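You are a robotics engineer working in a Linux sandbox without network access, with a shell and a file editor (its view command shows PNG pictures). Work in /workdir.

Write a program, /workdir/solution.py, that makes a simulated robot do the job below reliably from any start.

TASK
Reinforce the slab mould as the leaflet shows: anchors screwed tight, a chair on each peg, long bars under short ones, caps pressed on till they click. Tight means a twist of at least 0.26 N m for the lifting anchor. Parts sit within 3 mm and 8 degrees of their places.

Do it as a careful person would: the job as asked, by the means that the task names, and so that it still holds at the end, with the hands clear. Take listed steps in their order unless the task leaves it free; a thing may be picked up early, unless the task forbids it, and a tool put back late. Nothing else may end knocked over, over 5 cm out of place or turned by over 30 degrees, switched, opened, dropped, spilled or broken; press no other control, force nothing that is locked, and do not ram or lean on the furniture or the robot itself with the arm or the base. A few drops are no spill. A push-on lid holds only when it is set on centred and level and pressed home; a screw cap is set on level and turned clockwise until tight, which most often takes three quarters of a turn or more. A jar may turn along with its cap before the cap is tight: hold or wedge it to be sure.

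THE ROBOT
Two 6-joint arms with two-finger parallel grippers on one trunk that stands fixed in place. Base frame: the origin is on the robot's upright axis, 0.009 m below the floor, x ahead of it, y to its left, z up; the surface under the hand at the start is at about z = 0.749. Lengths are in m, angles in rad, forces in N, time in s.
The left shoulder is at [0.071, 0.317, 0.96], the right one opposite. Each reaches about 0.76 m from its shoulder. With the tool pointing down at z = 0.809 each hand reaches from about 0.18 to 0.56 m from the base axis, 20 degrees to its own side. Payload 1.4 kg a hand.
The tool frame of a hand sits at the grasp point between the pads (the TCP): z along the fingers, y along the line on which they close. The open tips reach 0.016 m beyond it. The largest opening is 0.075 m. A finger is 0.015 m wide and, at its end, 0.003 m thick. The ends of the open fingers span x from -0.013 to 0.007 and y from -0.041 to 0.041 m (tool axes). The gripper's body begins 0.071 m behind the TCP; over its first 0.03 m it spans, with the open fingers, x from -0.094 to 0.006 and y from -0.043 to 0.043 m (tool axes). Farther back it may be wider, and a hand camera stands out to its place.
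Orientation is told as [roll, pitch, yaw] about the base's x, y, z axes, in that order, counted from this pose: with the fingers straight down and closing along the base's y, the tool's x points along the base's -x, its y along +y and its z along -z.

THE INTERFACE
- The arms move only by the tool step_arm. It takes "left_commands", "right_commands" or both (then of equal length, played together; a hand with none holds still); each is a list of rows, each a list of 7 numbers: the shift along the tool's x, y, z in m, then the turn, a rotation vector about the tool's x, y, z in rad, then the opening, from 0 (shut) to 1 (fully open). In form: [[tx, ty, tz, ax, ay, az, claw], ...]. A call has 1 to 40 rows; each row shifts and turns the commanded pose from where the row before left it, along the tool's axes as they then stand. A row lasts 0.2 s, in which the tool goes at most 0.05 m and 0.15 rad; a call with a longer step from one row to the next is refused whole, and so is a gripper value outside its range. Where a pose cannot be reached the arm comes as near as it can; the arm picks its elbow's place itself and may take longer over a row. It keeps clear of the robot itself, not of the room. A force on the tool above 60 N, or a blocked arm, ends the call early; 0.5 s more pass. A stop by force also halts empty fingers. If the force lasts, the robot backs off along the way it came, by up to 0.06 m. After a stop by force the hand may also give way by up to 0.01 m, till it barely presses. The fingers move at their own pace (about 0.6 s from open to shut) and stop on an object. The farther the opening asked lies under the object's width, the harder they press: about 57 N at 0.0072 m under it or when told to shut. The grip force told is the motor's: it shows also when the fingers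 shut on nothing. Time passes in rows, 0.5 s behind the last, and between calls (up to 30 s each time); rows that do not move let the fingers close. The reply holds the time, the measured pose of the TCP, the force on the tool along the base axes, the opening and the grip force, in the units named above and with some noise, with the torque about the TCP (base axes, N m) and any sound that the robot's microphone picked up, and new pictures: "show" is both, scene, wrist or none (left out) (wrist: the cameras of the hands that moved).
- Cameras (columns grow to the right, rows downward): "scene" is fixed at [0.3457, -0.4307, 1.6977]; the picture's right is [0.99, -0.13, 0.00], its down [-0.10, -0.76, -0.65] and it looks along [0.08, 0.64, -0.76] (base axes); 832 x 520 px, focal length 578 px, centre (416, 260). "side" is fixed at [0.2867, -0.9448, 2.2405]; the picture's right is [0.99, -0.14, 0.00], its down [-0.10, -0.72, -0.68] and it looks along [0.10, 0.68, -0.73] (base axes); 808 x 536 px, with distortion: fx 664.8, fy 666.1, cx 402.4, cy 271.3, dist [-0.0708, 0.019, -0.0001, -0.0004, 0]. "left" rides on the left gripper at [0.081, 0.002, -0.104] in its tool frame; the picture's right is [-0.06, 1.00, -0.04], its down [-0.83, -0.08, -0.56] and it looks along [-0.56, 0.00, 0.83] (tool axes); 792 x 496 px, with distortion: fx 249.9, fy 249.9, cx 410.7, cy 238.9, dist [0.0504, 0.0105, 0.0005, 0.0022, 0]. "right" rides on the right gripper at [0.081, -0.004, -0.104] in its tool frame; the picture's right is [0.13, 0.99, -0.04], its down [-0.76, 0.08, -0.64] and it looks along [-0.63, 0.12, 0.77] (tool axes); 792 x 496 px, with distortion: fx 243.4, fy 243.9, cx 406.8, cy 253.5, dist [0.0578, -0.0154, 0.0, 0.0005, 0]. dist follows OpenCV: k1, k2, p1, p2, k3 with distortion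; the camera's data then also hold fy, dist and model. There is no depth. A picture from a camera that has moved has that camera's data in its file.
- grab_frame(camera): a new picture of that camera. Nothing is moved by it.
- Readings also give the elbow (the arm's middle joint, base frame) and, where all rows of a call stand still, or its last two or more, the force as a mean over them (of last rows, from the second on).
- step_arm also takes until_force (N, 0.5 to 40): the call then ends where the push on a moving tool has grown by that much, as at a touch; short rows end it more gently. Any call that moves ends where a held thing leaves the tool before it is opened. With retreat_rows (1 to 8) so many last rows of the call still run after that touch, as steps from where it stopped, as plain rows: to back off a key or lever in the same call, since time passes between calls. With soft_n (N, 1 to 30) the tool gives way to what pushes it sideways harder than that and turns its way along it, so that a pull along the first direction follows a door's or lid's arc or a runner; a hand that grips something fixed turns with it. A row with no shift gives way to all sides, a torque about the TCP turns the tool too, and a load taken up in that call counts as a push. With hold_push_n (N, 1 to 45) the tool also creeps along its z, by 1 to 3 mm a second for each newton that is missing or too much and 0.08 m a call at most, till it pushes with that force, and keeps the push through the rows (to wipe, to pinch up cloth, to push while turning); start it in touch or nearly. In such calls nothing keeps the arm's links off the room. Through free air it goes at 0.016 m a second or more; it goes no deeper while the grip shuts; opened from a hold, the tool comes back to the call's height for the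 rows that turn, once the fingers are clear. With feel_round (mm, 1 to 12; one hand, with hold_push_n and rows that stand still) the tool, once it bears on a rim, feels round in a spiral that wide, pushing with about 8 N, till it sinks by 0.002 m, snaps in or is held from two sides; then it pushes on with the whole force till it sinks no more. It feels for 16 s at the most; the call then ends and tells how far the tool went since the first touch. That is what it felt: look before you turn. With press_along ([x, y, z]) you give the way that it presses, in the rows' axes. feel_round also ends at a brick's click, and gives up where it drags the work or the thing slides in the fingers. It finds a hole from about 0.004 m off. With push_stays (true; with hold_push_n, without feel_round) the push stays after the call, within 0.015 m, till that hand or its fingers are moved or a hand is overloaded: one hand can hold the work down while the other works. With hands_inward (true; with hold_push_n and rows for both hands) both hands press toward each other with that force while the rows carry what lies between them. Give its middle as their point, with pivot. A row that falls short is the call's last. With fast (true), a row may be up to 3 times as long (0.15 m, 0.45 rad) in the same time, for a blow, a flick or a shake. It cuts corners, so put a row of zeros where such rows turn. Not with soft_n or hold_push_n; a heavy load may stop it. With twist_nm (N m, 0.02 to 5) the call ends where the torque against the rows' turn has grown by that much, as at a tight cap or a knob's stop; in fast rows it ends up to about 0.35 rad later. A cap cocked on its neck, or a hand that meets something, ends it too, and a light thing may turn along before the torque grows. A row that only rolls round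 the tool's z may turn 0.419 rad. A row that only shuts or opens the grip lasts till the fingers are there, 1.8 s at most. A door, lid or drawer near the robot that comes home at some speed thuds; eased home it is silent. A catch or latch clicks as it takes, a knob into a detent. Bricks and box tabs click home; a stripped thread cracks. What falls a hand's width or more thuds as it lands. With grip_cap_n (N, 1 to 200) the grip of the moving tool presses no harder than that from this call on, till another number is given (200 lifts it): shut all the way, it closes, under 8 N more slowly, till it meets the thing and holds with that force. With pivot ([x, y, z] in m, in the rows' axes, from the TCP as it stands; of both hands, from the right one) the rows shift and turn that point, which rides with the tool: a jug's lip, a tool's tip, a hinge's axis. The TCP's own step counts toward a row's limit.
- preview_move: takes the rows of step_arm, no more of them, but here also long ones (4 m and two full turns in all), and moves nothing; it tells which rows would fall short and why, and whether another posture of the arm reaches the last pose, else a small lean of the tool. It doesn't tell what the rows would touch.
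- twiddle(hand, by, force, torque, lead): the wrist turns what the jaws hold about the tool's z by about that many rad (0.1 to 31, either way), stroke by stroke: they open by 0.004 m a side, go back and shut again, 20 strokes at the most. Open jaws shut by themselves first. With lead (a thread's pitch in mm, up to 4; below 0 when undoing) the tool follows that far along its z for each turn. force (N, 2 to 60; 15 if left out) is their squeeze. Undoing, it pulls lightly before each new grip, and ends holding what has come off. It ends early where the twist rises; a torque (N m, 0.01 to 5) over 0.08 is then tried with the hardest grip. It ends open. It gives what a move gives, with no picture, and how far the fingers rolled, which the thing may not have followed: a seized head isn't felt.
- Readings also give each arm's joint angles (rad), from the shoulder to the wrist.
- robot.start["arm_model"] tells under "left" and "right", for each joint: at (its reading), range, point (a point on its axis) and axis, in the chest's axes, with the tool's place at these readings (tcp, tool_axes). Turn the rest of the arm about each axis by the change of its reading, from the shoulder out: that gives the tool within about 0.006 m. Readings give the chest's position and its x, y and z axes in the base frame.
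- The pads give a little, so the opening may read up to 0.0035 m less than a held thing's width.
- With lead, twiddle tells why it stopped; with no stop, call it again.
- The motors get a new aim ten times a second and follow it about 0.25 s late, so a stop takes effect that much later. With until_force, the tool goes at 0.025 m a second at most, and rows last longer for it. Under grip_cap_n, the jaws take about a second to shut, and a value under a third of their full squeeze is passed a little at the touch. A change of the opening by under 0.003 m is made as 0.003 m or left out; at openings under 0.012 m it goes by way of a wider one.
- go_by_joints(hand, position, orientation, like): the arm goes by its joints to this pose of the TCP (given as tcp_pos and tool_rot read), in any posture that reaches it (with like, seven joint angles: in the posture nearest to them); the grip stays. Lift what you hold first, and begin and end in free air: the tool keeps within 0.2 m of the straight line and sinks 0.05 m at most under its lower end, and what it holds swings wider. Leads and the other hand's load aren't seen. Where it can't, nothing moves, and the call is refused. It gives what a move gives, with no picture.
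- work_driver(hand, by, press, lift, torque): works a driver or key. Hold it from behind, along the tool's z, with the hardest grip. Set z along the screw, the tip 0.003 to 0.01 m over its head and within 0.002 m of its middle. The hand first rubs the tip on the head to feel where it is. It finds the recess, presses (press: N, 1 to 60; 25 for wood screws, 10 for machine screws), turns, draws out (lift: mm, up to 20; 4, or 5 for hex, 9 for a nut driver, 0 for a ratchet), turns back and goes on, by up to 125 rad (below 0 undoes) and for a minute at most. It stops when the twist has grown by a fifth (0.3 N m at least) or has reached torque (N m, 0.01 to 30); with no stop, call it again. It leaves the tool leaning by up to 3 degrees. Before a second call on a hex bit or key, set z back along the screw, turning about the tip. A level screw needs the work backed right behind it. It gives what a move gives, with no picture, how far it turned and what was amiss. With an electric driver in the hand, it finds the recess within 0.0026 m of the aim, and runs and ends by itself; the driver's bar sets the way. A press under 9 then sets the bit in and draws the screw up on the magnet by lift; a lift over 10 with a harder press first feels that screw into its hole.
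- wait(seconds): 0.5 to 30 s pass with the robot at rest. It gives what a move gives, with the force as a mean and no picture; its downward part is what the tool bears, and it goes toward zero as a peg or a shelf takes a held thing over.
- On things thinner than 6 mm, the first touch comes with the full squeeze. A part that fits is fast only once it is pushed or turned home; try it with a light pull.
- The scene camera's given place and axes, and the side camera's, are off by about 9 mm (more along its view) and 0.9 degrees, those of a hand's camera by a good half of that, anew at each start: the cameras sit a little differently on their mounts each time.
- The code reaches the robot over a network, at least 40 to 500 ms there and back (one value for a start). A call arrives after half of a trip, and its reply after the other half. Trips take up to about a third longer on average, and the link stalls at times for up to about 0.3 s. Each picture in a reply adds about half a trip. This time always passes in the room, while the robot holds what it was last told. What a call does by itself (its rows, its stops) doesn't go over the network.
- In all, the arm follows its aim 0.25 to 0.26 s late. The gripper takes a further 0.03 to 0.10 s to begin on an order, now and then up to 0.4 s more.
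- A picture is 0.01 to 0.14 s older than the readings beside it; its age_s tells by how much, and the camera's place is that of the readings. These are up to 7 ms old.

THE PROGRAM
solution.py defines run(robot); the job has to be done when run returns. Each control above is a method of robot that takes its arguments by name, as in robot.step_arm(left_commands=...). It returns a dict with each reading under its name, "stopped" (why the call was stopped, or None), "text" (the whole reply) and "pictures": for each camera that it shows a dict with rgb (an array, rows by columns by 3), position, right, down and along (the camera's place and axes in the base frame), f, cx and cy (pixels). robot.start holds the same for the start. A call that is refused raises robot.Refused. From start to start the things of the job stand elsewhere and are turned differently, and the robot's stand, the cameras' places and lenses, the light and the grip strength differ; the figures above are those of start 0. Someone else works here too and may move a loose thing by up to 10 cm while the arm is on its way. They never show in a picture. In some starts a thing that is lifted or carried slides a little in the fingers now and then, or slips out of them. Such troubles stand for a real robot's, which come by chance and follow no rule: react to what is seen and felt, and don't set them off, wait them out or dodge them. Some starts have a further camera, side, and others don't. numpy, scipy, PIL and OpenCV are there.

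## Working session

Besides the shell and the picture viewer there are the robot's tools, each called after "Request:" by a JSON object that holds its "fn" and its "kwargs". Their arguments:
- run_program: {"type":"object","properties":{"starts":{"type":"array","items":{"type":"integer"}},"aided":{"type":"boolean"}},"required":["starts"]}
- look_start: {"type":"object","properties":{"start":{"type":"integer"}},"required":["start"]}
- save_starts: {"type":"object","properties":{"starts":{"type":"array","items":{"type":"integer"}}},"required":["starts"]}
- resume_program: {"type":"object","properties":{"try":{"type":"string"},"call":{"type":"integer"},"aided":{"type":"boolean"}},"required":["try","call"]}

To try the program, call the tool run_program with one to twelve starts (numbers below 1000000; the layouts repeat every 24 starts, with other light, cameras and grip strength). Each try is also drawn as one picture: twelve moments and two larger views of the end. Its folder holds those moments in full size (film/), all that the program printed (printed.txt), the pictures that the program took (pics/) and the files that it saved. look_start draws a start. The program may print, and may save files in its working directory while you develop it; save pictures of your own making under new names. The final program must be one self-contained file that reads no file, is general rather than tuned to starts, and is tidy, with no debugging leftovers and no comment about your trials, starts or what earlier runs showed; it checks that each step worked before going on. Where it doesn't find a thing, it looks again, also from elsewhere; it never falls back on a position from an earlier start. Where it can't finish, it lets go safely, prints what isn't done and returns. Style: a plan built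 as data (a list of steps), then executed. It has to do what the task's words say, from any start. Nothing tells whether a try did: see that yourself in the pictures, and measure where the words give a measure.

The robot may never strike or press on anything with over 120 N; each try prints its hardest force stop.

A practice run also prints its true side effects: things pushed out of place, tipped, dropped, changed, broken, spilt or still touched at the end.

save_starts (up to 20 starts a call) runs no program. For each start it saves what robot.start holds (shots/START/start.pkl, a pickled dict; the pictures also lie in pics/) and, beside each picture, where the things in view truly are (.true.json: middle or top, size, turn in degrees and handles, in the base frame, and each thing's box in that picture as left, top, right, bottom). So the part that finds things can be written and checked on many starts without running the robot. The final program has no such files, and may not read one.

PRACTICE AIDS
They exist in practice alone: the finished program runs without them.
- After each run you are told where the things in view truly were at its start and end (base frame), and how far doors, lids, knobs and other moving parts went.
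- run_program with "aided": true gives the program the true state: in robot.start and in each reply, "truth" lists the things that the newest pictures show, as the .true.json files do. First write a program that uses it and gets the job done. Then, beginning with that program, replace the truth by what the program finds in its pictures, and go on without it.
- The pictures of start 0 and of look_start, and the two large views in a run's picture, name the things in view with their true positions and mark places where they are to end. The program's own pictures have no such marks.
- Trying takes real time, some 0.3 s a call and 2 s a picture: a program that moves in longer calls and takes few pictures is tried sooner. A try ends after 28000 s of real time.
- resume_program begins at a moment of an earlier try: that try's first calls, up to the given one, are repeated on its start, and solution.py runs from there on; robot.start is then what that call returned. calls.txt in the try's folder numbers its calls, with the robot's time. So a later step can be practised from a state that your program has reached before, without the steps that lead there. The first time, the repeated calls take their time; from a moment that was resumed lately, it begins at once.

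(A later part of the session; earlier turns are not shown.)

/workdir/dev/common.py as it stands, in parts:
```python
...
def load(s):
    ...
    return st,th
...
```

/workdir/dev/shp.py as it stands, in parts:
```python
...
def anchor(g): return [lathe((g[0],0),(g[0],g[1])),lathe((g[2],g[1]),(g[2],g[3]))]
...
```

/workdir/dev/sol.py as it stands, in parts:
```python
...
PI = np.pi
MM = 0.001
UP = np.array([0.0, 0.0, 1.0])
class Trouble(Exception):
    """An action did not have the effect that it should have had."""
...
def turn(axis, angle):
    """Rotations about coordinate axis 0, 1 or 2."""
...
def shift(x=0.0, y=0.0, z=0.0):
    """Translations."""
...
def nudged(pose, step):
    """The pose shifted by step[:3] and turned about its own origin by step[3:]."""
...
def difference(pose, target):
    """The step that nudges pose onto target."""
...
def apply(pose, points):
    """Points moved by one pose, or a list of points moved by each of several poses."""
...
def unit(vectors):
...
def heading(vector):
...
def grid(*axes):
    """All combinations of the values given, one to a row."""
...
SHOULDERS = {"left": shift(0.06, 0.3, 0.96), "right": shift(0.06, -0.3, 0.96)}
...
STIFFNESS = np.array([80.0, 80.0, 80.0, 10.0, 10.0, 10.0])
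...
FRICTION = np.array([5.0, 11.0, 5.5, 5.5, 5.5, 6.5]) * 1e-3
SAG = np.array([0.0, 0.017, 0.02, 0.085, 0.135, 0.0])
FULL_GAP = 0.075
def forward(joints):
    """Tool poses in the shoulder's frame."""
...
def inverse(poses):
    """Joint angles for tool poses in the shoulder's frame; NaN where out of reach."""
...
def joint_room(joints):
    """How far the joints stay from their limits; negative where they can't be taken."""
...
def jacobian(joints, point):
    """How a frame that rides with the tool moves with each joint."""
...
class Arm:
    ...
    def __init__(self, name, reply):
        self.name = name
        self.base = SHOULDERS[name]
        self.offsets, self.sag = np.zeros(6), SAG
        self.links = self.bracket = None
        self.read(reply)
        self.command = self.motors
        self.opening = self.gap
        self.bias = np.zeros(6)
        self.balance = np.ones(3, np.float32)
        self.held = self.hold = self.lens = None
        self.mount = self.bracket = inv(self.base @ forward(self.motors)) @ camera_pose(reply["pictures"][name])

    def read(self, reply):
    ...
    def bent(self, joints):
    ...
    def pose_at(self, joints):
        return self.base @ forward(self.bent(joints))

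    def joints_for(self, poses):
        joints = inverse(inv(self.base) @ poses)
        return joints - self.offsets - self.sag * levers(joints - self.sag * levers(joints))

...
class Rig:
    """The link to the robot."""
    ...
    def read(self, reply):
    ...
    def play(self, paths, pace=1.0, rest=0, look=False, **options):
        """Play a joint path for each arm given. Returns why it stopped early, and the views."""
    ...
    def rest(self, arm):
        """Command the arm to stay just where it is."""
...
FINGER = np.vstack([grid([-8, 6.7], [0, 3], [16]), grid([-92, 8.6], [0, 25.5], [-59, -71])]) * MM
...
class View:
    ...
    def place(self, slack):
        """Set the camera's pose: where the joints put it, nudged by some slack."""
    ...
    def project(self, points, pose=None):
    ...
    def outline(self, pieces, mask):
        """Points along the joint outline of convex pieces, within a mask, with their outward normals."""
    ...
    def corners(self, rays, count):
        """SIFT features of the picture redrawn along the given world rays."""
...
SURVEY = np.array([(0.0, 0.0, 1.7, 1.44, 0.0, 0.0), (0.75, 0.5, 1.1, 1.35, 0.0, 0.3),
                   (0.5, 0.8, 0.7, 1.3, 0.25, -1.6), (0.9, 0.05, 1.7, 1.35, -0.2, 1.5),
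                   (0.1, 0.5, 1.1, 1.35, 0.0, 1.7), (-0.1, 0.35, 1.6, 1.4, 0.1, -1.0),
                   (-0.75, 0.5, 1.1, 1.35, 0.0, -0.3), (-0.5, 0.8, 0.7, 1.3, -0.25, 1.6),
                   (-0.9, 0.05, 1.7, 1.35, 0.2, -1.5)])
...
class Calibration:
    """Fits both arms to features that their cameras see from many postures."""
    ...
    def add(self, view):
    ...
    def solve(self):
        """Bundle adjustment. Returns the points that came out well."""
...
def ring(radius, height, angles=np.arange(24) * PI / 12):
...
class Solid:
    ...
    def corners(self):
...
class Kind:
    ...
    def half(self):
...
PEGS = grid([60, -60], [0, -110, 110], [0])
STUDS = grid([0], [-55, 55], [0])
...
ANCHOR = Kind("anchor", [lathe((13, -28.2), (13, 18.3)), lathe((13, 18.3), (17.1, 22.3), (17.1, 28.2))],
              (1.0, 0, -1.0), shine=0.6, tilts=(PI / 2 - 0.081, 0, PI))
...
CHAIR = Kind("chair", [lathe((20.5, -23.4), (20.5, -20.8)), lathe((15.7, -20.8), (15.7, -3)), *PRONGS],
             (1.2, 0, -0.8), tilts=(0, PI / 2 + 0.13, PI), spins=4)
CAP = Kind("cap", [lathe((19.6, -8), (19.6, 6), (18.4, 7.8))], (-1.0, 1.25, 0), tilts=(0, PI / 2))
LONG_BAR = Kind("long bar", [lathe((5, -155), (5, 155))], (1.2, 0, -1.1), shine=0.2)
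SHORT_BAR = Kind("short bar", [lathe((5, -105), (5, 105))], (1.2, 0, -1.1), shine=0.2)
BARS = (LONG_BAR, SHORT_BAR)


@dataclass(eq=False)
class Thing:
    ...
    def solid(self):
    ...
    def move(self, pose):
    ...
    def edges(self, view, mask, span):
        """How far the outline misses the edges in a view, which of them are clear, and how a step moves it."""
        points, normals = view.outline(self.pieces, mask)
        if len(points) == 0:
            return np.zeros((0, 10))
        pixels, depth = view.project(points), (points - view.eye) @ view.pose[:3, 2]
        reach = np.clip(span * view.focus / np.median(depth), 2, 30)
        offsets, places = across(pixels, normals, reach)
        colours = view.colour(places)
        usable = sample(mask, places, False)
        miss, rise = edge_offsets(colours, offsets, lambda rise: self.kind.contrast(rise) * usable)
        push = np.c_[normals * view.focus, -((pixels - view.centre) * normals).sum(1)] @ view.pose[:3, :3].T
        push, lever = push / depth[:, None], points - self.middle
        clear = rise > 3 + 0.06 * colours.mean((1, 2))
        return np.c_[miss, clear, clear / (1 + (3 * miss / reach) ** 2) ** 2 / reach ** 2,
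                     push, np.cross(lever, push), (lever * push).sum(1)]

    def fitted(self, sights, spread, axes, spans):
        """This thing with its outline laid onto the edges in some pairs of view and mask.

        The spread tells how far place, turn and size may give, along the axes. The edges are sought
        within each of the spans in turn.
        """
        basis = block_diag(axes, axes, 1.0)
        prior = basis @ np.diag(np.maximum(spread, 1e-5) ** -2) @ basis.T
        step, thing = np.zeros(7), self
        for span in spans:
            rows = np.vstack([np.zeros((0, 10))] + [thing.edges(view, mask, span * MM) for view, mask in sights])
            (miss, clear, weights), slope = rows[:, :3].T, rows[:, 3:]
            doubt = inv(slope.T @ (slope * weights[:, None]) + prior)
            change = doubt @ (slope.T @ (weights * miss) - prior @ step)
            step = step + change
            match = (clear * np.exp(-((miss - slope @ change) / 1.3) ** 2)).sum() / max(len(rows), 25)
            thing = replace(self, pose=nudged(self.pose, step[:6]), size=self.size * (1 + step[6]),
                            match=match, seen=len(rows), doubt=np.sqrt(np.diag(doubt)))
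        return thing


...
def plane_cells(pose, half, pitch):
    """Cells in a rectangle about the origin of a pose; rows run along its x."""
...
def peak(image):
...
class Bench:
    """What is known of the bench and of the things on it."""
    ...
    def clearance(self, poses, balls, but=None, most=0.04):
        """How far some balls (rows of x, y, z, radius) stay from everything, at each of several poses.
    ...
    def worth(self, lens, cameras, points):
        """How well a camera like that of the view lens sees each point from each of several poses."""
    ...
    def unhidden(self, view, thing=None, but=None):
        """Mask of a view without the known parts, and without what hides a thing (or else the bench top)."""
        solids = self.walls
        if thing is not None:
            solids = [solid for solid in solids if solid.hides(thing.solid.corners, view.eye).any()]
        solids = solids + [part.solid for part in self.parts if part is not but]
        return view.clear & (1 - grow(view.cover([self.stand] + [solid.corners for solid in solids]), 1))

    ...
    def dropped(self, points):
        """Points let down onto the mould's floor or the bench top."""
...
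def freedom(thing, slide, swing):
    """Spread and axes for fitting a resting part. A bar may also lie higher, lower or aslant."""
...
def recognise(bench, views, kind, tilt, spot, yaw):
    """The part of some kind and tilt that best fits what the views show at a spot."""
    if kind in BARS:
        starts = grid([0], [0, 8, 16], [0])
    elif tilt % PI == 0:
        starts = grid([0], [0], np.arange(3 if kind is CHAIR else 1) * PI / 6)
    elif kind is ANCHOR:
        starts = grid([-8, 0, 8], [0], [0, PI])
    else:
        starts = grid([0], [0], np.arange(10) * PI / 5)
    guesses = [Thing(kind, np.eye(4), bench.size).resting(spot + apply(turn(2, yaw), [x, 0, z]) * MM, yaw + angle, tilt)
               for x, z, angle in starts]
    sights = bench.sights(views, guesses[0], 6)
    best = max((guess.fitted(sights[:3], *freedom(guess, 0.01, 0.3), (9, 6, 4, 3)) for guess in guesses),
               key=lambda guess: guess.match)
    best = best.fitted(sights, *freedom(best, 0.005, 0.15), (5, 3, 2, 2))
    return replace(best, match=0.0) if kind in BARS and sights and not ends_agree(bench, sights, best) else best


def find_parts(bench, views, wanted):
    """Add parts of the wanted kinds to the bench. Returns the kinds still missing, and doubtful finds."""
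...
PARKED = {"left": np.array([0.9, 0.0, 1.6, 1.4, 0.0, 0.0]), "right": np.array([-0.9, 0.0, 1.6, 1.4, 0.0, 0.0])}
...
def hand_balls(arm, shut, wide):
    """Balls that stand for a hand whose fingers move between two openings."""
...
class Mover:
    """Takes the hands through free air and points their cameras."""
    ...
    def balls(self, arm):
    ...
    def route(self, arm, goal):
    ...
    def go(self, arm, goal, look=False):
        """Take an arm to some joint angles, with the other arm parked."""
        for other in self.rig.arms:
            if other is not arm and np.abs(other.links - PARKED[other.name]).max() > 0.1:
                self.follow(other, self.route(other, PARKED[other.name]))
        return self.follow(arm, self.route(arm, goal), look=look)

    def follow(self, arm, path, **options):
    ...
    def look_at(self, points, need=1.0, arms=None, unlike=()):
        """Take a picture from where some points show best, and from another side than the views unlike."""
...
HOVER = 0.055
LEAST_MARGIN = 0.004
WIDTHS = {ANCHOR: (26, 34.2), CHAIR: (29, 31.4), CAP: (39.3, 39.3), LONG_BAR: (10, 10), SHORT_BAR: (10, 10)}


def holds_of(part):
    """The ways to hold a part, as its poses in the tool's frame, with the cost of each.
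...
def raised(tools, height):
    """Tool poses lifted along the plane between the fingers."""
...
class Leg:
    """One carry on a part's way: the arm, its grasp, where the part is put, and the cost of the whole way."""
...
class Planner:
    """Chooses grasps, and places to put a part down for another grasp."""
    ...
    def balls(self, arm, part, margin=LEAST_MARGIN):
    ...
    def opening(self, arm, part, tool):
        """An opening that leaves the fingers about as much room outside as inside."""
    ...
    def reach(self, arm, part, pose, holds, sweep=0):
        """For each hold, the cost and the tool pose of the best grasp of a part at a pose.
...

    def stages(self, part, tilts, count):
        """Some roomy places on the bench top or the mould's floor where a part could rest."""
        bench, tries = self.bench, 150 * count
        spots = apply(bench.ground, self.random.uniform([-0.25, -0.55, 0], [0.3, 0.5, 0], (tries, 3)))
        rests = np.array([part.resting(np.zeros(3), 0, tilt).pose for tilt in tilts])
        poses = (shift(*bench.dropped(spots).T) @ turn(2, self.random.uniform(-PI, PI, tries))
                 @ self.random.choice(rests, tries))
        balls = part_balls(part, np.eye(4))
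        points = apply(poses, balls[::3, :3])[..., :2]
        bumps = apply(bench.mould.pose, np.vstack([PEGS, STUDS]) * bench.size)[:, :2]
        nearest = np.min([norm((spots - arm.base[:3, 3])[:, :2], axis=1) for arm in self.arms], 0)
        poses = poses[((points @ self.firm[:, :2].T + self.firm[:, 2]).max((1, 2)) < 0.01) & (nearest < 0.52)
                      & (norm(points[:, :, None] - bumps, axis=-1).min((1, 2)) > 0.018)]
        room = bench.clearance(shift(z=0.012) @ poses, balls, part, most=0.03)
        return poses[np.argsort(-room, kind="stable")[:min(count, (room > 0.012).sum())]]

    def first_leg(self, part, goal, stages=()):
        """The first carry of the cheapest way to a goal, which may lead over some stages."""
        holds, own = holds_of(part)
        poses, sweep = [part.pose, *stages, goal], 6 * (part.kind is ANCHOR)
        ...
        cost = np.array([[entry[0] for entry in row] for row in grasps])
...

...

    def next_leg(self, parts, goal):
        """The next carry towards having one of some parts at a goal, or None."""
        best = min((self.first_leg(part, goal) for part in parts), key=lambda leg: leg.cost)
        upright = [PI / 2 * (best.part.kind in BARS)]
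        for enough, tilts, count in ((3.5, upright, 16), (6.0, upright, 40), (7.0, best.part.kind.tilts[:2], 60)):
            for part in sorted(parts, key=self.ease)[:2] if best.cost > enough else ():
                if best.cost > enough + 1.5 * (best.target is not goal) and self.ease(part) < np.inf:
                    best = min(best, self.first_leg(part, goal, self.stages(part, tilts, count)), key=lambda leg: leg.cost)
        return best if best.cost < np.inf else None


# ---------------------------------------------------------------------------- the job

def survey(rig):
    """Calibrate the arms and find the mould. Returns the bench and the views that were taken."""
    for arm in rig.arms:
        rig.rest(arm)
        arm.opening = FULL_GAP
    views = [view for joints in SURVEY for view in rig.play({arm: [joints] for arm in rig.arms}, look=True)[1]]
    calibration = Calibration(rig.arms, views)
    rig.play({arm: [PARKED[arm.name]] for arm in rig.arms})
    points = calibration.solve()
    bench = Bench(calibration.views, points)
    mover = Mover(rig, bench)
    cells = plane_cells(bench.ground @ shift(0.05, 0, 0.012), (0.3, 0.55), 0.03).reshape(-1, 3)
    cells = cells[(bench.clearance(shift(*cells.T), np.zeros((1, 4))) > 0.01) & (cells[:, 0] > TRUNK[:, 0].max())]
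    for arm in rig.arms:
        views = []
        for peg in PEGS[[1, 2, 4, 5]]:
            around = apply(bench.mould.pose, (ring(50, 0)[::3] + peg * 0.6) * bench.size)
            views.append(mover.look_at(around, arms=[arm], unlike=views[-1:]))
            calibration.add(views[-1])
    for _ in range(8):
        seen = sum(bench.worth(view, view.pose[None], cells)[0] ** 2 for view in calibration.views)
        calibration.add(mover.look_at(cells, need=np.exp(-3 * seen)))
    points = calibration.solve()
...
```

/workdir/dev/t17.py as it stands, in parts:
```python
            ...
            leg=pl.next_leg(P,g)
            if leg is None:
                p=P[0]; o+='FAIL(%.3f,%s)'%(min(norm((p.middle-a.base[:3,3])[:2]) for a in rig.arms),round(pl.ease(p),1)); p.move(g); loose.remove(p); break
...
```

```bash
cd /workdir; python3 - <<'E'
p='src/s5_things.py'; s=open(p).read()
s=s.replace("np.zeros((0, 10))","np.zeros((0, 11))")
s=s.replace("push, np.cross(lever, push), (lever * push).sum(1)]","push, np.cross(lever, push), (lever * push).sum(1), np.ones(len(miss))]")
s=s.replace('''        within each of the spans in turn.
''','''        within each of the spans in turn, and may all lie a little inside or outside of the outline.
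''')
s=s.replace('''        basis = block_diag(axes, axes, 1.0)
        prior = basis @ np.diag(np.maximum(spread, 1e-5) ** -2) @ basis.T
        step, thing = np.zeros(7), self''','''        basis = block_diag(axes, axes, np.eye(2))
        prior = basis @ np.diag(np.maximum([*spread, EDGE_BIAS], 1e-5) ** -2) @ basis.T
        step, thing = np.zeros(8), self''')
s=s.replace("BARS = (LONG_BAR, SHORT_BAR)\n","BARS = (LONG_BAR, SHORT_BAR)\nEDGE_BIAS = 0.25\n")
open(p,'w').write(s)

p='src/s2_arms.py'; s=open(p).read()
s=s.replace("        self.base = SHOULDERS[name]\n","        self.base, self.drift = SHOULDERS[name], np.eye(4)\n")
s=s.replace("return self.base @ forward(self.bent(joints))","return self.drift @ self.base @ forward(self.bent(joints))")
s=s.replace("inverse(inv(self.base) @ poses)","inverse(inv(self.drift @ self.base) @ poses)")
open(p,'w').write(s)

p='src/s6_finding.py'; s=open(p).read()
s=s.replace('''        solids = self.walls
        if thing is not None:''','''        solids = [] if thing is self.mould else self.walls
        if thing is not None:''')
s=s.replace('''    return replace(best, match=0.0) if''','''    lowest = np.vstack(best.pieces)
    best.move(shift(z=max((bench.dropped(lowest) - lowest)[:, 2].max(), 0) * (kind in BARS)) @ best.pose)
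    return replace(best, match=0.0) if''')
open(p,'w').write(s)

p='src/s7_moving.py'; s=open(p).read()
s=s.replace('''        return self.follow(arm, self.route(arm, goal), look=look)''','''        arm.drift, arm.bias = np.eye(4), np.zeros(6)
        return self.follow(arm, self.route(arm, goal), look=look)''')
open(p,'w').write(s)

p='src/s8a_planning.py'; s=open(p).read()
i=s.index('    def first_leg')
s=s[:i]+'''    def next_leg(self, parts, goal):
        """The first carry of the cheapest way that takes one of some parts to a goal, maybe over stages."""
        part, carrier = parts[0], next((arm for arm in self.arms if arm.held), None)
        holds, own = holds_of(part)
        sweep = SHORTEST_STROKE * (part.kind is ANCHOR)

        def table(thing, pose, arms, holds):
            grasps = [self.reach(arm, thing, pose, holds, sweep * (pose is goal)) for arm in arms]
            cost, tools = map(np.array, zip(*grasps))
            if pose is goal:
                cost = 2 * cost + np.where((sweep > 0) & (holds[:, 2, 2] > -0.8), np.inf, 0)
            return cost, tools

        starts = [] if carrier else [table(thing, thing.pose, self.arms, holds) for thing in parts]
        stand_in = part if len(parts) == 1 else replace(part)
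        stops, costs, laden, upright = [], [], [], [PI / 2 * (part.kind in BARS)]
        for count, tilts, enough in ((0, (), 3.6), (20, upright, 5.2), (40, upright, 6.5), (60, part.kind.tilts[:2], 0)):
            for pose in self.stages(stand_in, tilts, count) if count else [goal]:
                stops.append(pose)
                costs.append(table(stand_in, pose, self.arms, holds)[0])
                laden += [table(part, pose, [carrier], carrier.hold[None])[0].item()] if carrier else []
            between = np.array([(row + costs + own).min((1, 2)) + 1 for row in costs])
            onward = np.r_[0, np.min(between + np.r_[0, between[0, 1:]], 1)[1:]]
            legs = [Leg(carrier, part, None, stop, 1 + cost + rest) for stop, cost, rest in zip(stops, laden, onward)]
            for thing, (cost, tools) in zip(parts, starts):
                total = 1 + cost + own + costs + onward[:, None, None]
                stop, arm, hold = peak(-total)
                legs.append(Leg(self.arms[arm], thing, tools[arm, hold], stops[stop], total.min()))
            best = min(legs, key=lambda leg: leg.cost)
            if best.cost < enough or starts and min(cost.min() for cost, _ in starts) == np.inf:
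                break
        return best


'''
s=s.replace("LEAST_MARGIN = 0.004\n","LEAST_MARGIN = 0.004\nSHORTEST_STROKE = 8\n")
open(p,'w').write(s)
E
cat > src/s8b_hands.py <<'E'
# ---------------------------------------------------------------------------- handling parts

ENTRY = {ANCHOR: 0, CHAIR: 8, CAP: 5, LONG_BAR: 24, SHORT_BAR: 14}
THREAD_DEPTH, THREAD_PITCH, TIGHT_TORQUE = 8.4, 1.75, 0.45
CAP_TRAVEL, CAP_FORCE = 3.4, 48


class Lost(Trouble):
    """A part is not where it was thought to be."""

    def __init__(self, part):
        super().__init__(f"a {part.kind.name} is not where it was")
        self.part = part


def misfit(thing, pose):
    """The step from a thing to the nearest twin of a pose."""
    twins = pose @ thing.kind.twins
    step = difference(thing.pose, twins[np.argmax((twins[:, :3, :3] * thing.pose[:3, :3]).sum((1, 2)))])
    if thing.kind is not CHAIR:
        step[3:] -= thing.axis * (step[3:] @ thing.axis)
    return step


def pinched(hold):
    """The pose into which closing pads push a part: its axis midway between them."""
    axis = hold[:3, 2]
    flat = unit(axis * [1, 0, 1])
    contact = hold[:3, 3] + axis * ((0.008 * UP - hold[:3, 3]) @ axis)
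    return nudged(shift(*contact * [1, 0, 1]), np.r_[0, 0, 0, np.cross(axis, flat)]) @ shift(*-contact) @ hold


class Hands(Mover):
    """Picks parts up, seats them, screws and presses."""

    def __init__(self, rig, bench):
        super().__init__(rig, bench)
        self.planner = Planner(rig.arms, bench)

    def aim(self, arm, joints, last, push):
        """The command that brings soft joints to some angles against their friction, pushing down."""
        return (joints + arm.bias + np.tanh((joints - last) / 0.002) * FRICTION
                - push * jacobian(joints, shift(z=0.012))[2] / STIFFNESS)

    def servo(self, arm, tool, push=0.0, look=False):
        """One step of bringing the tool exactly to a pose nearby."""
        joints = arm.joints_for(tool)
        if joint_room(joints) < 0:
            raise Trouble(f"the {arm.name} hand can't reach its pose")
        views = self.follow(arm, [self.aim(arm, joints, arm.links, push)], look=look)
        if not push:
            arm.bias = np.clip(arm.bias + 0.5 * (joints - arm.links), -BIAS_LIMIT, BIAS_LIMIT)
        note("servo", push, difference(tool, arm.tool) * 1e3, arm.force)  # DEBUG
        return views[0] if look else None

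    def grip(self, arm, opening):
        arm.opening = opening
        self.follow(arm, [arm.command], rest=3)

    def register(self, view):
        """Correct a view, and its arm while it stays near, by where the mould shows in it."""
        mould = self.bench.mould
        sights = [(view, self.bench.unhidden(view, mould))]
        seen = max((mould.fitted(sights, [give] * 3 + [2 * give] * 3 + [0], np.eye(3), spans)
                    for give, spans in ((0.001, (3, 2, 1.5, 1.5)), (0.005, (14, 10, 6, 4, 2.5, 1.5, 1.5)))),
                   key=lambda fit: fit.match - 5 * norm(fit.middle - mould.middle))
        change = mould.pose @ inv(seen.pose)
        note("register", seen.match, seen.seen, difference(view.tool, change @ view.tool) * 1e3)  # DEBUG
        if seen.match > 0.3 and seen.seen > 300:
            view.arm.drift = change @ view.arm.drift
            view.place(np.zeros(6))
        return view

    def check_hold(self, view):
        """See how the held part lies in the fingers."""
        arm, part = view.arm, view.arm.held
        narrow, wide = np.array(WIDTHS[part.kind]) * part.size
        part.move(view.tool @ arm.hold)
        if arm.gap < 0.5 * narrow:
            raise Lost(part)
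        sights = [(view, self.bench.unhidden(view, part, part))]
        closing = view.tool[:3, 1]
        axes = np.c_[np.cross(closing, part.axis), closing, part.axis]
        spin = 0.06 * (part.kind is CHAIR)
        fits = [part.fitted(sights, [0.001, 0.0007, 0.001, 0.015, 0.03, spin, 0], axes, (4, 3, 2, 1.5, 1.5))]
        for swing in [0] if fits[0].match > 0.6 else np.arange(-6, 7) / 4:
            guess = replace(part, pose=view.tool @ shift(z=0.008) @ turn(1, swing) @ shift(z=-0.008) @ arm.hold)
            fit = guess.fitted(sights, [0.005, 0.0007, 0.005, 0.015, 0.2, 4 * spin, 0], axes, (9, 6, 4, 3, 2, 1.5, 1.5))
            fits.append(replace(fit, match=fit.match - 0.06))
        seen = max(fits, key=lambda fit: fit.match)
        note("hold", arm.gap * 1e3, fits[0].match, seen.match, seen.seen, difference(arm.hold, inv(view.tool) @ seen.pose) * 1e3)  # DEBUG
        show(view, seen, sights[0][1])  # DEBUG
        if seen.match > 0.4:
            part.move(seen.pose)
            arm.hold = inv(view.tool) @ seen.pose

    def sight(self, view, part, span):
        """The part as a view shows it now."""
        spread, axes = freedom(part, span * MM / 2, span / 100 * (part.kind is CHAIR or abs(part.axis[2]) < 0.9))
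        spread[2], spread[4] = 0.0005 + 0.006 * max(0.9 - view.joints[2], 0), 0
        sights = [(view, self.bench.unhidden(view, part, part))]
        seen = max((part.fitted(sights, spread, axes, np.geomspace(first, 1.5, 6)) for first in (3, span)),
                   key=lambda fit: fit.match)
        note("sight", part.kind.name, seen.match, seen.seen, difference(part.pose, seen.pose) * 1e3)  # DEBUG
        show(view, seen, sights[0][1])  # DEBUG
        return seen

    def pick(self, arm, part, tool):
        grasp = inv(part.pose) @ tool
        arm.opening = self.planner.opening(arm, part, tool)
        seen = self.sight(self.go(arm, arm.joints_for(raised(tool, HOVER)), look=True)[0], part, 12)
        if seen.match < 0.45 or norm(seen.middle - part.middle) > 0.015:
            raise Lost(part)
        part.move(seen.pose)
        for height in (0.045, 0.03, 0.016, 0.006, 0):
            self.servo(arm, raised(part.pose @ grasp, height))
        hold = pinched(inv(arm.tool) @ part.pose)
        self.grip(arm, 0)
        narrow, wide = np.array(WIDTHS[part.kind]) * part.size
        if not narrow - 0.005 < arm.gap < wide + 0.003:
            raise Lost(part)
        arm.held, arm.hold = part, hold
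        self.servo(arm, raised(part.pose @ grasp, 0.02))
        self.check_hold(self.servo(arm, raised(part.pose @ grasp, HOVER), look=True))

    def carry(self, arm, target, exact):
        """Bring the held part to just above a target. Returns the twin of it that the part is turned to."""
        part = arm.held
        sweeps = range(16, 3, -2) if exact and part.kind is ANCHOR else [0]
        cost, tool, _ = self.planner.best_sweep(arm, part, target, arm.hold[None], sweeps)
        if cost == np.inf:
            raise Trouble(f"the {part.kind.name} is held so that it can't be put there")
        target = tool @ arm.hold
        view = self.go(arm, arm.joints_for(raised(tool, HOVER)), look=True)[0]
        lowest = (ENTRY[part.kind] * exact + 6) * part.size
        for heights in ((0.045, lowest + 0.012, lowest), ()):
            part.move(view.tool @ arm.hold)
            self.check_hold(self.register(view) if exact else view)
            for height in heights:
                view = self.servo(arm, shift(z=height) @ target @ inv(arm.hold), look=height == lowest)
        return target

    def seat(self, arm, target):
        """Lower the held part into its seat, trying beside it where it doesn't go in."""
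        part = arm.held
        entry = ENTRY[part.kind] * part.size
        foot = -UP * part.solid.half[2] * (part.kind not in BARS)

        def miss(pose):
            return apply(arm.tool @ arm.hold, foot) - apply(pose, foot)

        for offset in np.vstack([np.zeros((2, 3)), ring(0.0018, 0)[::4]]):
            pose = shift(*offset) @ target
            tool = pose @ inv(arm.hold)
            for _ in range(5):
                self.servo(arm, shift(z=entry + 0.003) @ tool)
                if norm(miss(pose)[:2]) < 0.0006:
                    break
            self.servo(arm, shift(z=entry - 0.003) @ tool, push=0.5)
            self.servo(arm, shift(z=-0.002) @ tool, push=3)
            note("seat", miss(pose) * 1e3)  # DEBUG
            if miss(pose)[2] > 0.0015:
                self.stir(arm, shift(z=-0.002) @ tool, push=3)
                note("stirred", miss(pose) * 1e3)  # DEBUG
            if miss(pose)[2] < 0.003:
                return
        raise Trouble(f"the {part.kind.name} does not go into its seat")

    def stir(self, arm, tool, push):
        """Circle about a pose while pushing down, so that the part slips into its seat."""
        angles = np.arange(33) * PI / 4
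        radii = 0.006 * np.sin(angles / 8)
        joints = arm.joints_for(shift(radii * np.cos(angles), radii * np.sin(angles)) @ tool)
        joints = joints[joint_room(joints) > 0]
        self.follow(arm, [self.aim(arm, b, a, push) for a, b in zip(joints, joints[1:])])

    def let_go(self, arm):
        """Open the hand and lift it off the part. Returns the view from above."""
        part, tool = arm.held, arm.tool
        self.follow(arm, [arm.motors])
        arm.held, arm.bias = None, np.zeros(6)
        self.grip(arm, self.planner.opening(arm, part, tool))
        for height in (0.012, 0.03):
            self.servo(arm, raised(tool, height))
        return self.servo(arm, raised(tool, HOVER - 0.005), look=True)

    def set_down(self, arm, target):
        """Put the held part on the bench top or the mould's floor."""
        part, target = arm.held, self.carry(arm, target, exact=False)
        self.servo(arm, shift(z=-0.002) @ target @ inv(arm.hold), push=1)
        part.move(target)
        seen = self.sight(self.let_go(arm), part, 10)
        if seen.match < 0.5:
            raise Lost(part)
        part.move(seen.pose)

    def stroke(self, arm, anchor):
        """Turn the held anchor clockwise as far as the arm can, or till it is tight.

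        Returns the angle turned and the torque that the hand is left with.
        """
        start, pivot = arm.tool, shift(*anchor.middle)
        tools = pivot @ turn(2, -0.1 * np.arange(35)) @ inv(pivot) @ start
        free = self.planner.costs(arm, tools, self.planner.balls(arm, anchor), anchor) < 3
        joints = arm.joints_for(tools[:np.argmin(np.r_[True, True, free[2:], False])])
        path = [self.aim(arm, b, a, 4) for a, b in zip(joints, joints[1:])]
        self.follow(arm, path[:1])
        stop, _ = self.rig.play({arm: path}, pace=0.8, twist_nm=TIGHT_TORQUE)
        turned = (heading(start[:3, 1]) - heading(arm.tool[:3, 1]) + 1) % (2 * PI) - 1
        note("stroke", len(path), turned, arm.torque, arm.force, (arm.tool - tools[len(path)])[:3, 3] * 1e3, stop)  # DEBUG
        return turned, stop

    def screw(self, arm, anchor, goal):
        """Screw the anchor that an arm holds on its stud down till it is tight, stroke by stroke."""
        holds, own = holds_of(anchor)
        holds, total = holds[(holds[:, 2, 2] < -0.8) & (own == 0)], 0.0
        while total < 2 * PI * (THREAD_DEPTH / THREAD_PITCH + 3):
            turned, stop = self.stroke(arm, anchor)
            total += max(turned, 0.5)
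            anchor.move(goal @ shift(z=max(THREAD_DEPTH - THREAD_PITCH * total / (2 * PI), 0) * anchor.size))
            if stop:
                return
            _, tool, sweep = self.planner.best_sweep(arm, anchor, anchor.pose, holds, range(16, 3, -2))
            self.follow(arm, [arm.motors])
            arm.held, arm.bias = None, np.zeros(6)
            self.grip(arm, 0.058)
            pivot = shift(*anchor.middle)
            back = pivot @ turn(2, np.arange(-sweep, 1) * 2 * PI / ANCHOR.spins) @ inv(pivot) @ tool
            back = arm.joints_for(back)
            self.follow(arm, back[np.argmin(norm(back - arm.links, axis=1)):])
            self.servo(arm, tool)
            self.grip(arm, 0)
            if arm.gap < WIDTHS[ANCHOR][0] * anchor.size - 0.005:
                raise Lost(anchor)
            arm.held, arm.hold = anchor, inv(arm.tool) @ anchor.pose
        raise Trouble("the anchor does not get tight")

    def press(self, cap):
        """Press a cap down with the shut fingertips. Returns whether it clicked."""
        top = cap.middle + UP * (cap.solid.half[2] - 0.002)
        azimuth, tilt = grid(np.arange(-6, 7) / 4, np.arange(0.12, 0.8, 0.06)).T
        options = []
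        for arm in self.rig.arms:
            tools = (shift(*top) @ turn(2, heading(top - arm.base[:3, 3]) + azimuth) @ turn(1, PI - tilt)
                     @ shift(z=-FINGER[0, 2]))
            cost = self.planner.costs(arm, tools, hand_balls(arm, 0, 0), cap) + 0.2 * np.abs(azimuth) + tilt
            options.append((cost.min(), arm, tools[cost.argmin()]))
        cost, arm, tool = min(options, key=lambda option: option[0])
        if cost == np.inf:
            raise Trouble("the cap can't be reached for pressing")
        arm.opening, self.rig.heard = 0, ""
        self.register(self.go(arm, arm.joints_for(raised(tool, 0.03)), look=True)[0])
        for height in (0.018, 0.009):
            self.servo(arm, raised(tool, height))
        for push in range(4, 2 * CAP_FORCE, 7):
            self.servo(arm, tool, push)
            if self.rig.heard or arm.force[2] > CAP_FORCE:
                break
        note("press", self.rig.heard, arm.force)  # DEBUG
        for share, height in ((0.5, 0), (0.01, 0.004), (0, 0.03)):
            self.servo(arm, raised(tool, height), share * push)
        return "snap" in self.rig.heard


E
cat > src/s9_job.py <<'E'
# ---------------------------------------------------------------------------- the job

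@dataclass
class Step:
    """One part and its place: nominal millimetres from the middle of the mould's floor, and its turn."""
    kind: Kind
    place: np.ndarray
    turned: np.ndarray = field(default_factory=lambda: np.eye(4))

    def __str__(self):
        return f"{self.kind.name} at {self.place[0]:.0f}, {self.place[1]:.0f} mm"


PLAN = ([Step(ANCHOR, stud + 28.2 * UP) for stud in STUDS]
        + [Step(CHAIR, peg + 23.4 * UP) for peg in PEGS]
        + [Step(LONG_BAR, np.array([x, 0, 25.4]), turn(0, PI / 2) @ turn(2, PI / 2)) for x in (60, -60)]
        + [Step(SHORT_BAR, np.array([0, y, 35.4]), turn(1, PI / 2)) for y in (-110, 0, 110)]
        + [Step(CAP, peg + 48 * UP) for peg in PEGS])


def bench_cells(bench):
    cells = bench.dropped(plane_cells(bench.ground @ shift(0.05), (0.3, 0.55), 0.02).reshape(-1, 3)) + 0.012 * UP
    return cells[(bench.clearance(shift(*cells.T), np.zeros((1, 4))) > 0.01) & (cells[:, 0] > 0.1)]


def survey(rig):
    """Calibrate the arms and find the mould. Returns the bench and the views that were taken."""
    for arm in rig.arms:
        rig.rest(arm)
        arm.opening = FULL_GAP
    views = [view for joints in SURVEY for view in rig.play({arm: [joints] for arm in rig.arms}, look=True)[1]]
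    calibration = Calibration(rig.arms, views)
    rig.play({arm: [PARKED[arm.name]] for arm in rig.arms})
    points = calibration.solve()
    bench = Bench(calibration.views, points)
    mover, cells = Mover(rig, bench), bench_cells(bench)
    for arm in rig.arms:
        views = []
        for peg in PEGS[[1, 2, 4, 5]]:
            around = apply(bench.mould.pose, (ring(50, 0)[::3] + peg * 0.6) * bench.size)
            views.append(mover.look_at(around, arms=[arm], unlike=views[-1:]))
            calibration.add(views[-1])
    for _ in range(8):
        calibration.add(mover.look_at(cells, need=unseen(bench, calibration.views, cells)))
    points = calibration.solve()
    return Bench(calibration.views, points), calibration.views


def unseen(bench, views, cells):
    """How much each cell still needs to be looked at."""
    return np.exp(-3 * sum(bench.worth(view, view.pose[None], cells)[0] ** 2 for view in views))


class Worker(Hands):
    """Carries out the steps of the plan and checks each one."""

    def __init__(self, rig, bench):
        super().__init__(rig, bench)
        self.fixed = []

    def search(self, kinds, views, around=None):
        """Look, from more and more places, till parts of some kinds are found. Returns the kinds not found."""
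        cells = bench_cells(self.bench)
        for count in range(12):
            doubtful = []
            if len(views) >= 3:
                kinds, doubtful = find_parts(self.bench, views, kinds)
                note("search", [k.name for k in kinds], [(d.kind.name, round(d.match, 2)) for d in doubtful[:3]])  # DEBUG
            if not kinds:
                break
            doubtful = [part for part in doubtful if part.kind in kinds and part.match > 0.35]
            if doubtful and count % 2 == 0:
                views.append(self.look_at(doubtful[0].solid.corners[::4], unlike=views[-2:]))
            else:
                near = 1 if around is None else np.exp(-(norm(cells - around, axis=1) / (0.1 + 0.04 * count)) ** 2)
                views.append(self.look_at(cells, need=near * unseen(self.bench, views, cells), unlike=views[-1:]))
        return kinds

    def inspect(self, part, views):
        """Measure how a part sits in the mould, from three sides."""
        while len(views) < 3:
            views.append(self.register(self.look_at(part.solid.corners[::6], unlike=views)))
        sights = [(view, self.bench.unhidden(view, part, part)) for view in views]
        spread = [0.004] * 3 + [0.06, 0.06, 0.15 * (part.kind is CHAIR), 0]
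        seen = max((part.fitted(sights, spread, part.pose[:3, :3], np.geomspace(span, 1.5, 7)) for span in (4, 12)),
                   key=lambda fit: fit.match)
        for view, mask in sights: show(view, seen, mask)  # DEBUG
        if seen.match < 0.4:
            raise Lost(part)
        part.move(seen.pose)
        return seen

    def sits(self, part, goal, views):
        seen = self.inspect(part, views)
        off = misfit(part, goal)
        note("SITS", part.kind.name, seen.match, seen.seen, -off[:3] @ self.bench.ground[:3, :3] * 1e3, -off[3:] * 1e3)  # DEBUG
        return norm(off[:3]) < 0.0022 and norm(off[3:]) < 0.09

    def install(self, arm, goal):
        """Seat the held part and make it fast. Returns whether it then sits as it should."""
        part = arm.held
        proud = {ANCHOR: THREAD_DEPTH, CAP: CAP_TRAVEL}.get(part.kind, 0) * part.size
        target = self.carry(arm, shift(z=proud) @ goal, exact=True)
        self.seat(arm, target)
        part.move(target)
        if part.kind is ANCHOR:
            self.screw(arm, part, goal)
        views = [self.register(self.let_go(arm))]
        if part.kind is CAP:
            self.press(part)
            part.move(goal)
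            views = []
        return self.sits(part, goal, views)

    def do(self, step):
        goal = self.bench.mould.pose @ shift(*step.place * self.bench.size) @ step.turned
        parts = [part for part in self.bench.parts if part.kind is step.kind and part not in self.fixed]
        for _ in range(8):
            leg = self.planner.next_leg(parts, goal)
            note("LEG", leg.arm.name, leg.cost, leg.target is goal, leg.part.middle, leg.target[:3, 3])  # DEBUG
            if leg.cost == np.inf:
                raise Trouble(f"no {step.kind.name} can be grasped")
            parts = [leg.part]
            if leg.tool is not None:
                self.pick(leg.arm, leg.part, leg.tool)
            if leg.target is not goal:
                self.set_down(leg.arm, leg.target)
            elif self.install(leg.arm, goal):
                self.fixed.append(leg.part)
                return
        raise Trouble("too many tries")


def prepare(rig):
    bench, views = survey(rig)
    Worker(rig, bench).search([step.kind for step in PLAN], list(views))
    return Worker(rig, bench)


def run(robot):
    worker = prepare(Rig(robot))
    for step in PLAN[len(worker.fixed):]:
        worker.do(step)
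E
python3 - <<'E'
p='/workdir/src/s8a_planning.py'; s=open(p).read()
s=s.replace('''    def stages(self''','''    def best_sweep(self, arm, part, pose, holds, sweeps):
        """Cost, tool pose and sweep of the best grasp, where longer sweeps are worth some cost."""
        options = []
        for sweep in sweeps:
            cost, tools = self.reach(arm, part, pose, holds, sweep)
            options.append((cost.min() + 8 / (sweep + 1), tools[cost.argmin()], sweep))
        return min(options, key=lambda option: option[0])

    def stages(self''')
open(p,'w').write(s)
p='/workdir/src/s2_arms.py'; s=open(p).read()
s=s.replace("SAG = np","BIAS_LIMIT = np.array([10, 25, 20, 40, 35, 25]) * 1e-3\nSAG = np",1)
open(p,'w').write(s)
E
cat > src/z_debug.py <<'E'


import pickle as _pk, time as _time, sys as _sys, types as _types, traceback as _tb, io as _io
_G = {'n': 0, 'notes': open('notes.txt', 'w'), 'tiles': 0}
def note(*a):
    f = lambda x: '[' + ' '.join('%.3g' % v if abs(v) < 1 and np.abs(x).max() < 1.5 else '%.1f' % v for v in np.round(np.ravel(x), 3)) + ']' if isinstance(x, np.ndarray) else '%.2f' % x if isinstance(x, float) else str(x)
    print(_G['n'], *map(f, a), file=_G['notes'], flush=True)
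def show(view, thing, mask, S=200):
    import os; os.makedirs('tiles', exist_ok=True)
    pts = view.outline(thing.pieces, mask)[0]; uv = np.clip(view.project(np.vstack(thing.pieces) if thing.kind not in BARS or not len(pts) else pts), 0, [792, 496]); c = (uv.max(0) + uv.min(0)) / 2; k = S / ((uv.max(0) - uv.min(0)).max() * 1.3 + 16)
    im = cv2.warpAffine(view.rgb, np.array([[k, 0, S / 2 - k * c[0]], [0, k, S / 2 - k * c[1]]]), (S, S), flags=cv2.INTER_CUBIC); im = (255 * (im / 255.) ** .7).astype(np.uint8)
    for u in view.project(pts)[::2]: cv2.circle(im, tuple(np.round(((u - c) * k + S / 2) * 16).astype(int).tolist()), 4, (0, 255, 255), -1, 8, 4)
    cv2.putText(im, '%d %.2f' % (_G['n'], thing.match), (2, 12), 0, .45, (255, 0, 0)); _G['tiles'] += 1
    cv2.imwrite('tiles/%04d_%03d.png' % (_G['n'], _G['tiles']), im[..., ::-1])
class _P(_pk.Pickler):
    def persistent_id(s, o):
        if isinstance(o, _Spy): return '_spy'
        if isinstance(o, Kind): return o.name.upper().replace(' ', '_')
        if isinstance(o, type) and globals().get(o.__name__) is o and o.__module__ == Rig.__module__: return o.__name__
class _U(_pk.Unpickler):
    def persistent_load(s, i): return _G.get('spy') if i == '_spy' else globals()[i]
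class _Spy:
    def __init__(s, robot):
        s._r = robot; s.start = robot.start; s.Refused = robot.Refused; s.f = open('log.pkl', 'wb'); s.keep('start', {}, robot.start); _G['spy'] = s
    def keep(s, name, k, r):
        if isinstance(r, dict):
            for l in r['text'].splitlines():
                if not l.startswith(('t:', 'left_', 'right_', 'chest', 'left joints', 'right joints')) and l.strip(): note('TEXT', name, l[:230])
            r = dict(r, pictures={c: dict(v, rgb=cv2.imencode('.jpg', v['rgb'], [cv2.IMWRITE_JPEG_QUALITY, 96, cv2.IMWRITE_JPEG_SAMPLING_FACTOR, cv2.IMWRITE_JPEG_SAMPLING_FACTOR_444])[1]) for c, v in (r.get('pictures') or {}).items()})
        else: note('REFUSED', name, r[:200])
        _pk.dump((name, k, r), s.f); s.f.flush()
    def __getattr__(s, name):
        def call(**k):
            _G['n'] += 1
            try: r = getattr(s._r, name)(**k)
            except s.Refused as e: s.keep(name, k, str(e)); raise
            s.keep(name, k, r); return r
        return call
_do, _prepare, _run = Worker.do, prepare, run
def _do2(self, step):
    note('STEP', len(self.fixed), step, 'cpu', _time.process_time())
    for a in self.rig.arms: a.lens.__dict__.pop('features', None); a.lens.hand; a.lens.rgb = np.broadcast_to(np.uint8(0), (1, 1, 3))
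    with open('state_%04d.pkl' % _G['n'], 'wb') as f: _P(f).dump(self)
    if len(self.fixed) >= _G.get('until', 99): raise Trouble('debug end')
    return _do(self, step)
Worker.do = _do2
def prepare(rig):
    if 'resume' not in _G: return _prepare(rig)
    w = _U(open(_G['resume'], 'rb')).load(); _G['n'] = int(_G['resume'][-8:-4]); rig.__dict__.update(w.rig.__dict__); w.rig = rig
    return w
def run(robot):
    spy = _Spy(robot)
    if 'resume' in _G: Rig.__init__ = lambda s, r: None
    try: _run(spy)
    except Exception: note('CRASH', _tb.format_exc()[-900:]); print(_tb.format_exc()[-300:])
E
cat > build.sh <<'E'
#!/bin/bash
# build.sh [final] | [resume RUN CALL [UNTIL]] | [until N] | [extra files]
cd /workdir; cat src/s[0-9]*.py > dev/sol.py
if [ "$1" = final ]; then grep -v "# DEBUG" dev/sol.py > solution.py
else cat dev/sol.py src/z_debug.py > solution.py
  if [ "$1" = resume ]; then printf "_G.update(resume='/workdir/runs/%s/state_%04d.pkl', until=%s)\n" $2 $3 ${4:-99} >> solution.py
  elif [ "$1" = until ]; then echo "_G['until']=$2" >> solution.py
  elif [ -n "$1" ]; then cat $@ >> solution.py; fi
fi
printf "\ndef note(*a): pass\ndef show(*a): pass\n" >> dev/sol.py; python3 -m py_compile solution.py
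E
./build.sh; cd dev; sed -i 's/^def cal(n).*/&\nArm.drift=np.eye(4)/' rp.py; sed -i 's/if leg is None:/if leg.cost==np.inf:/' t17.py; python3 t17.py 245 256
```

```text
245 AN r3.0r r4.1l CH r1.2 r1.4 r1.7 r1.3 l3.2 r3.6 LO l2.6 l2.3 SH l1.7 l1.3 l1.7 CA r1.7 r1.7 r2.3 r1.7 r2.5 r3.0 5 s
256 AN l4.3l l6.6ll CH l1.5 l1.5 l1.6 l1.6 l1.6 l1.7 LO l2.2 l2.2 SH l1.4 l1.5 l1.8 CA l1.7 l1.7 l1.8 l2.1 l2.5 l2.8 8 s
```

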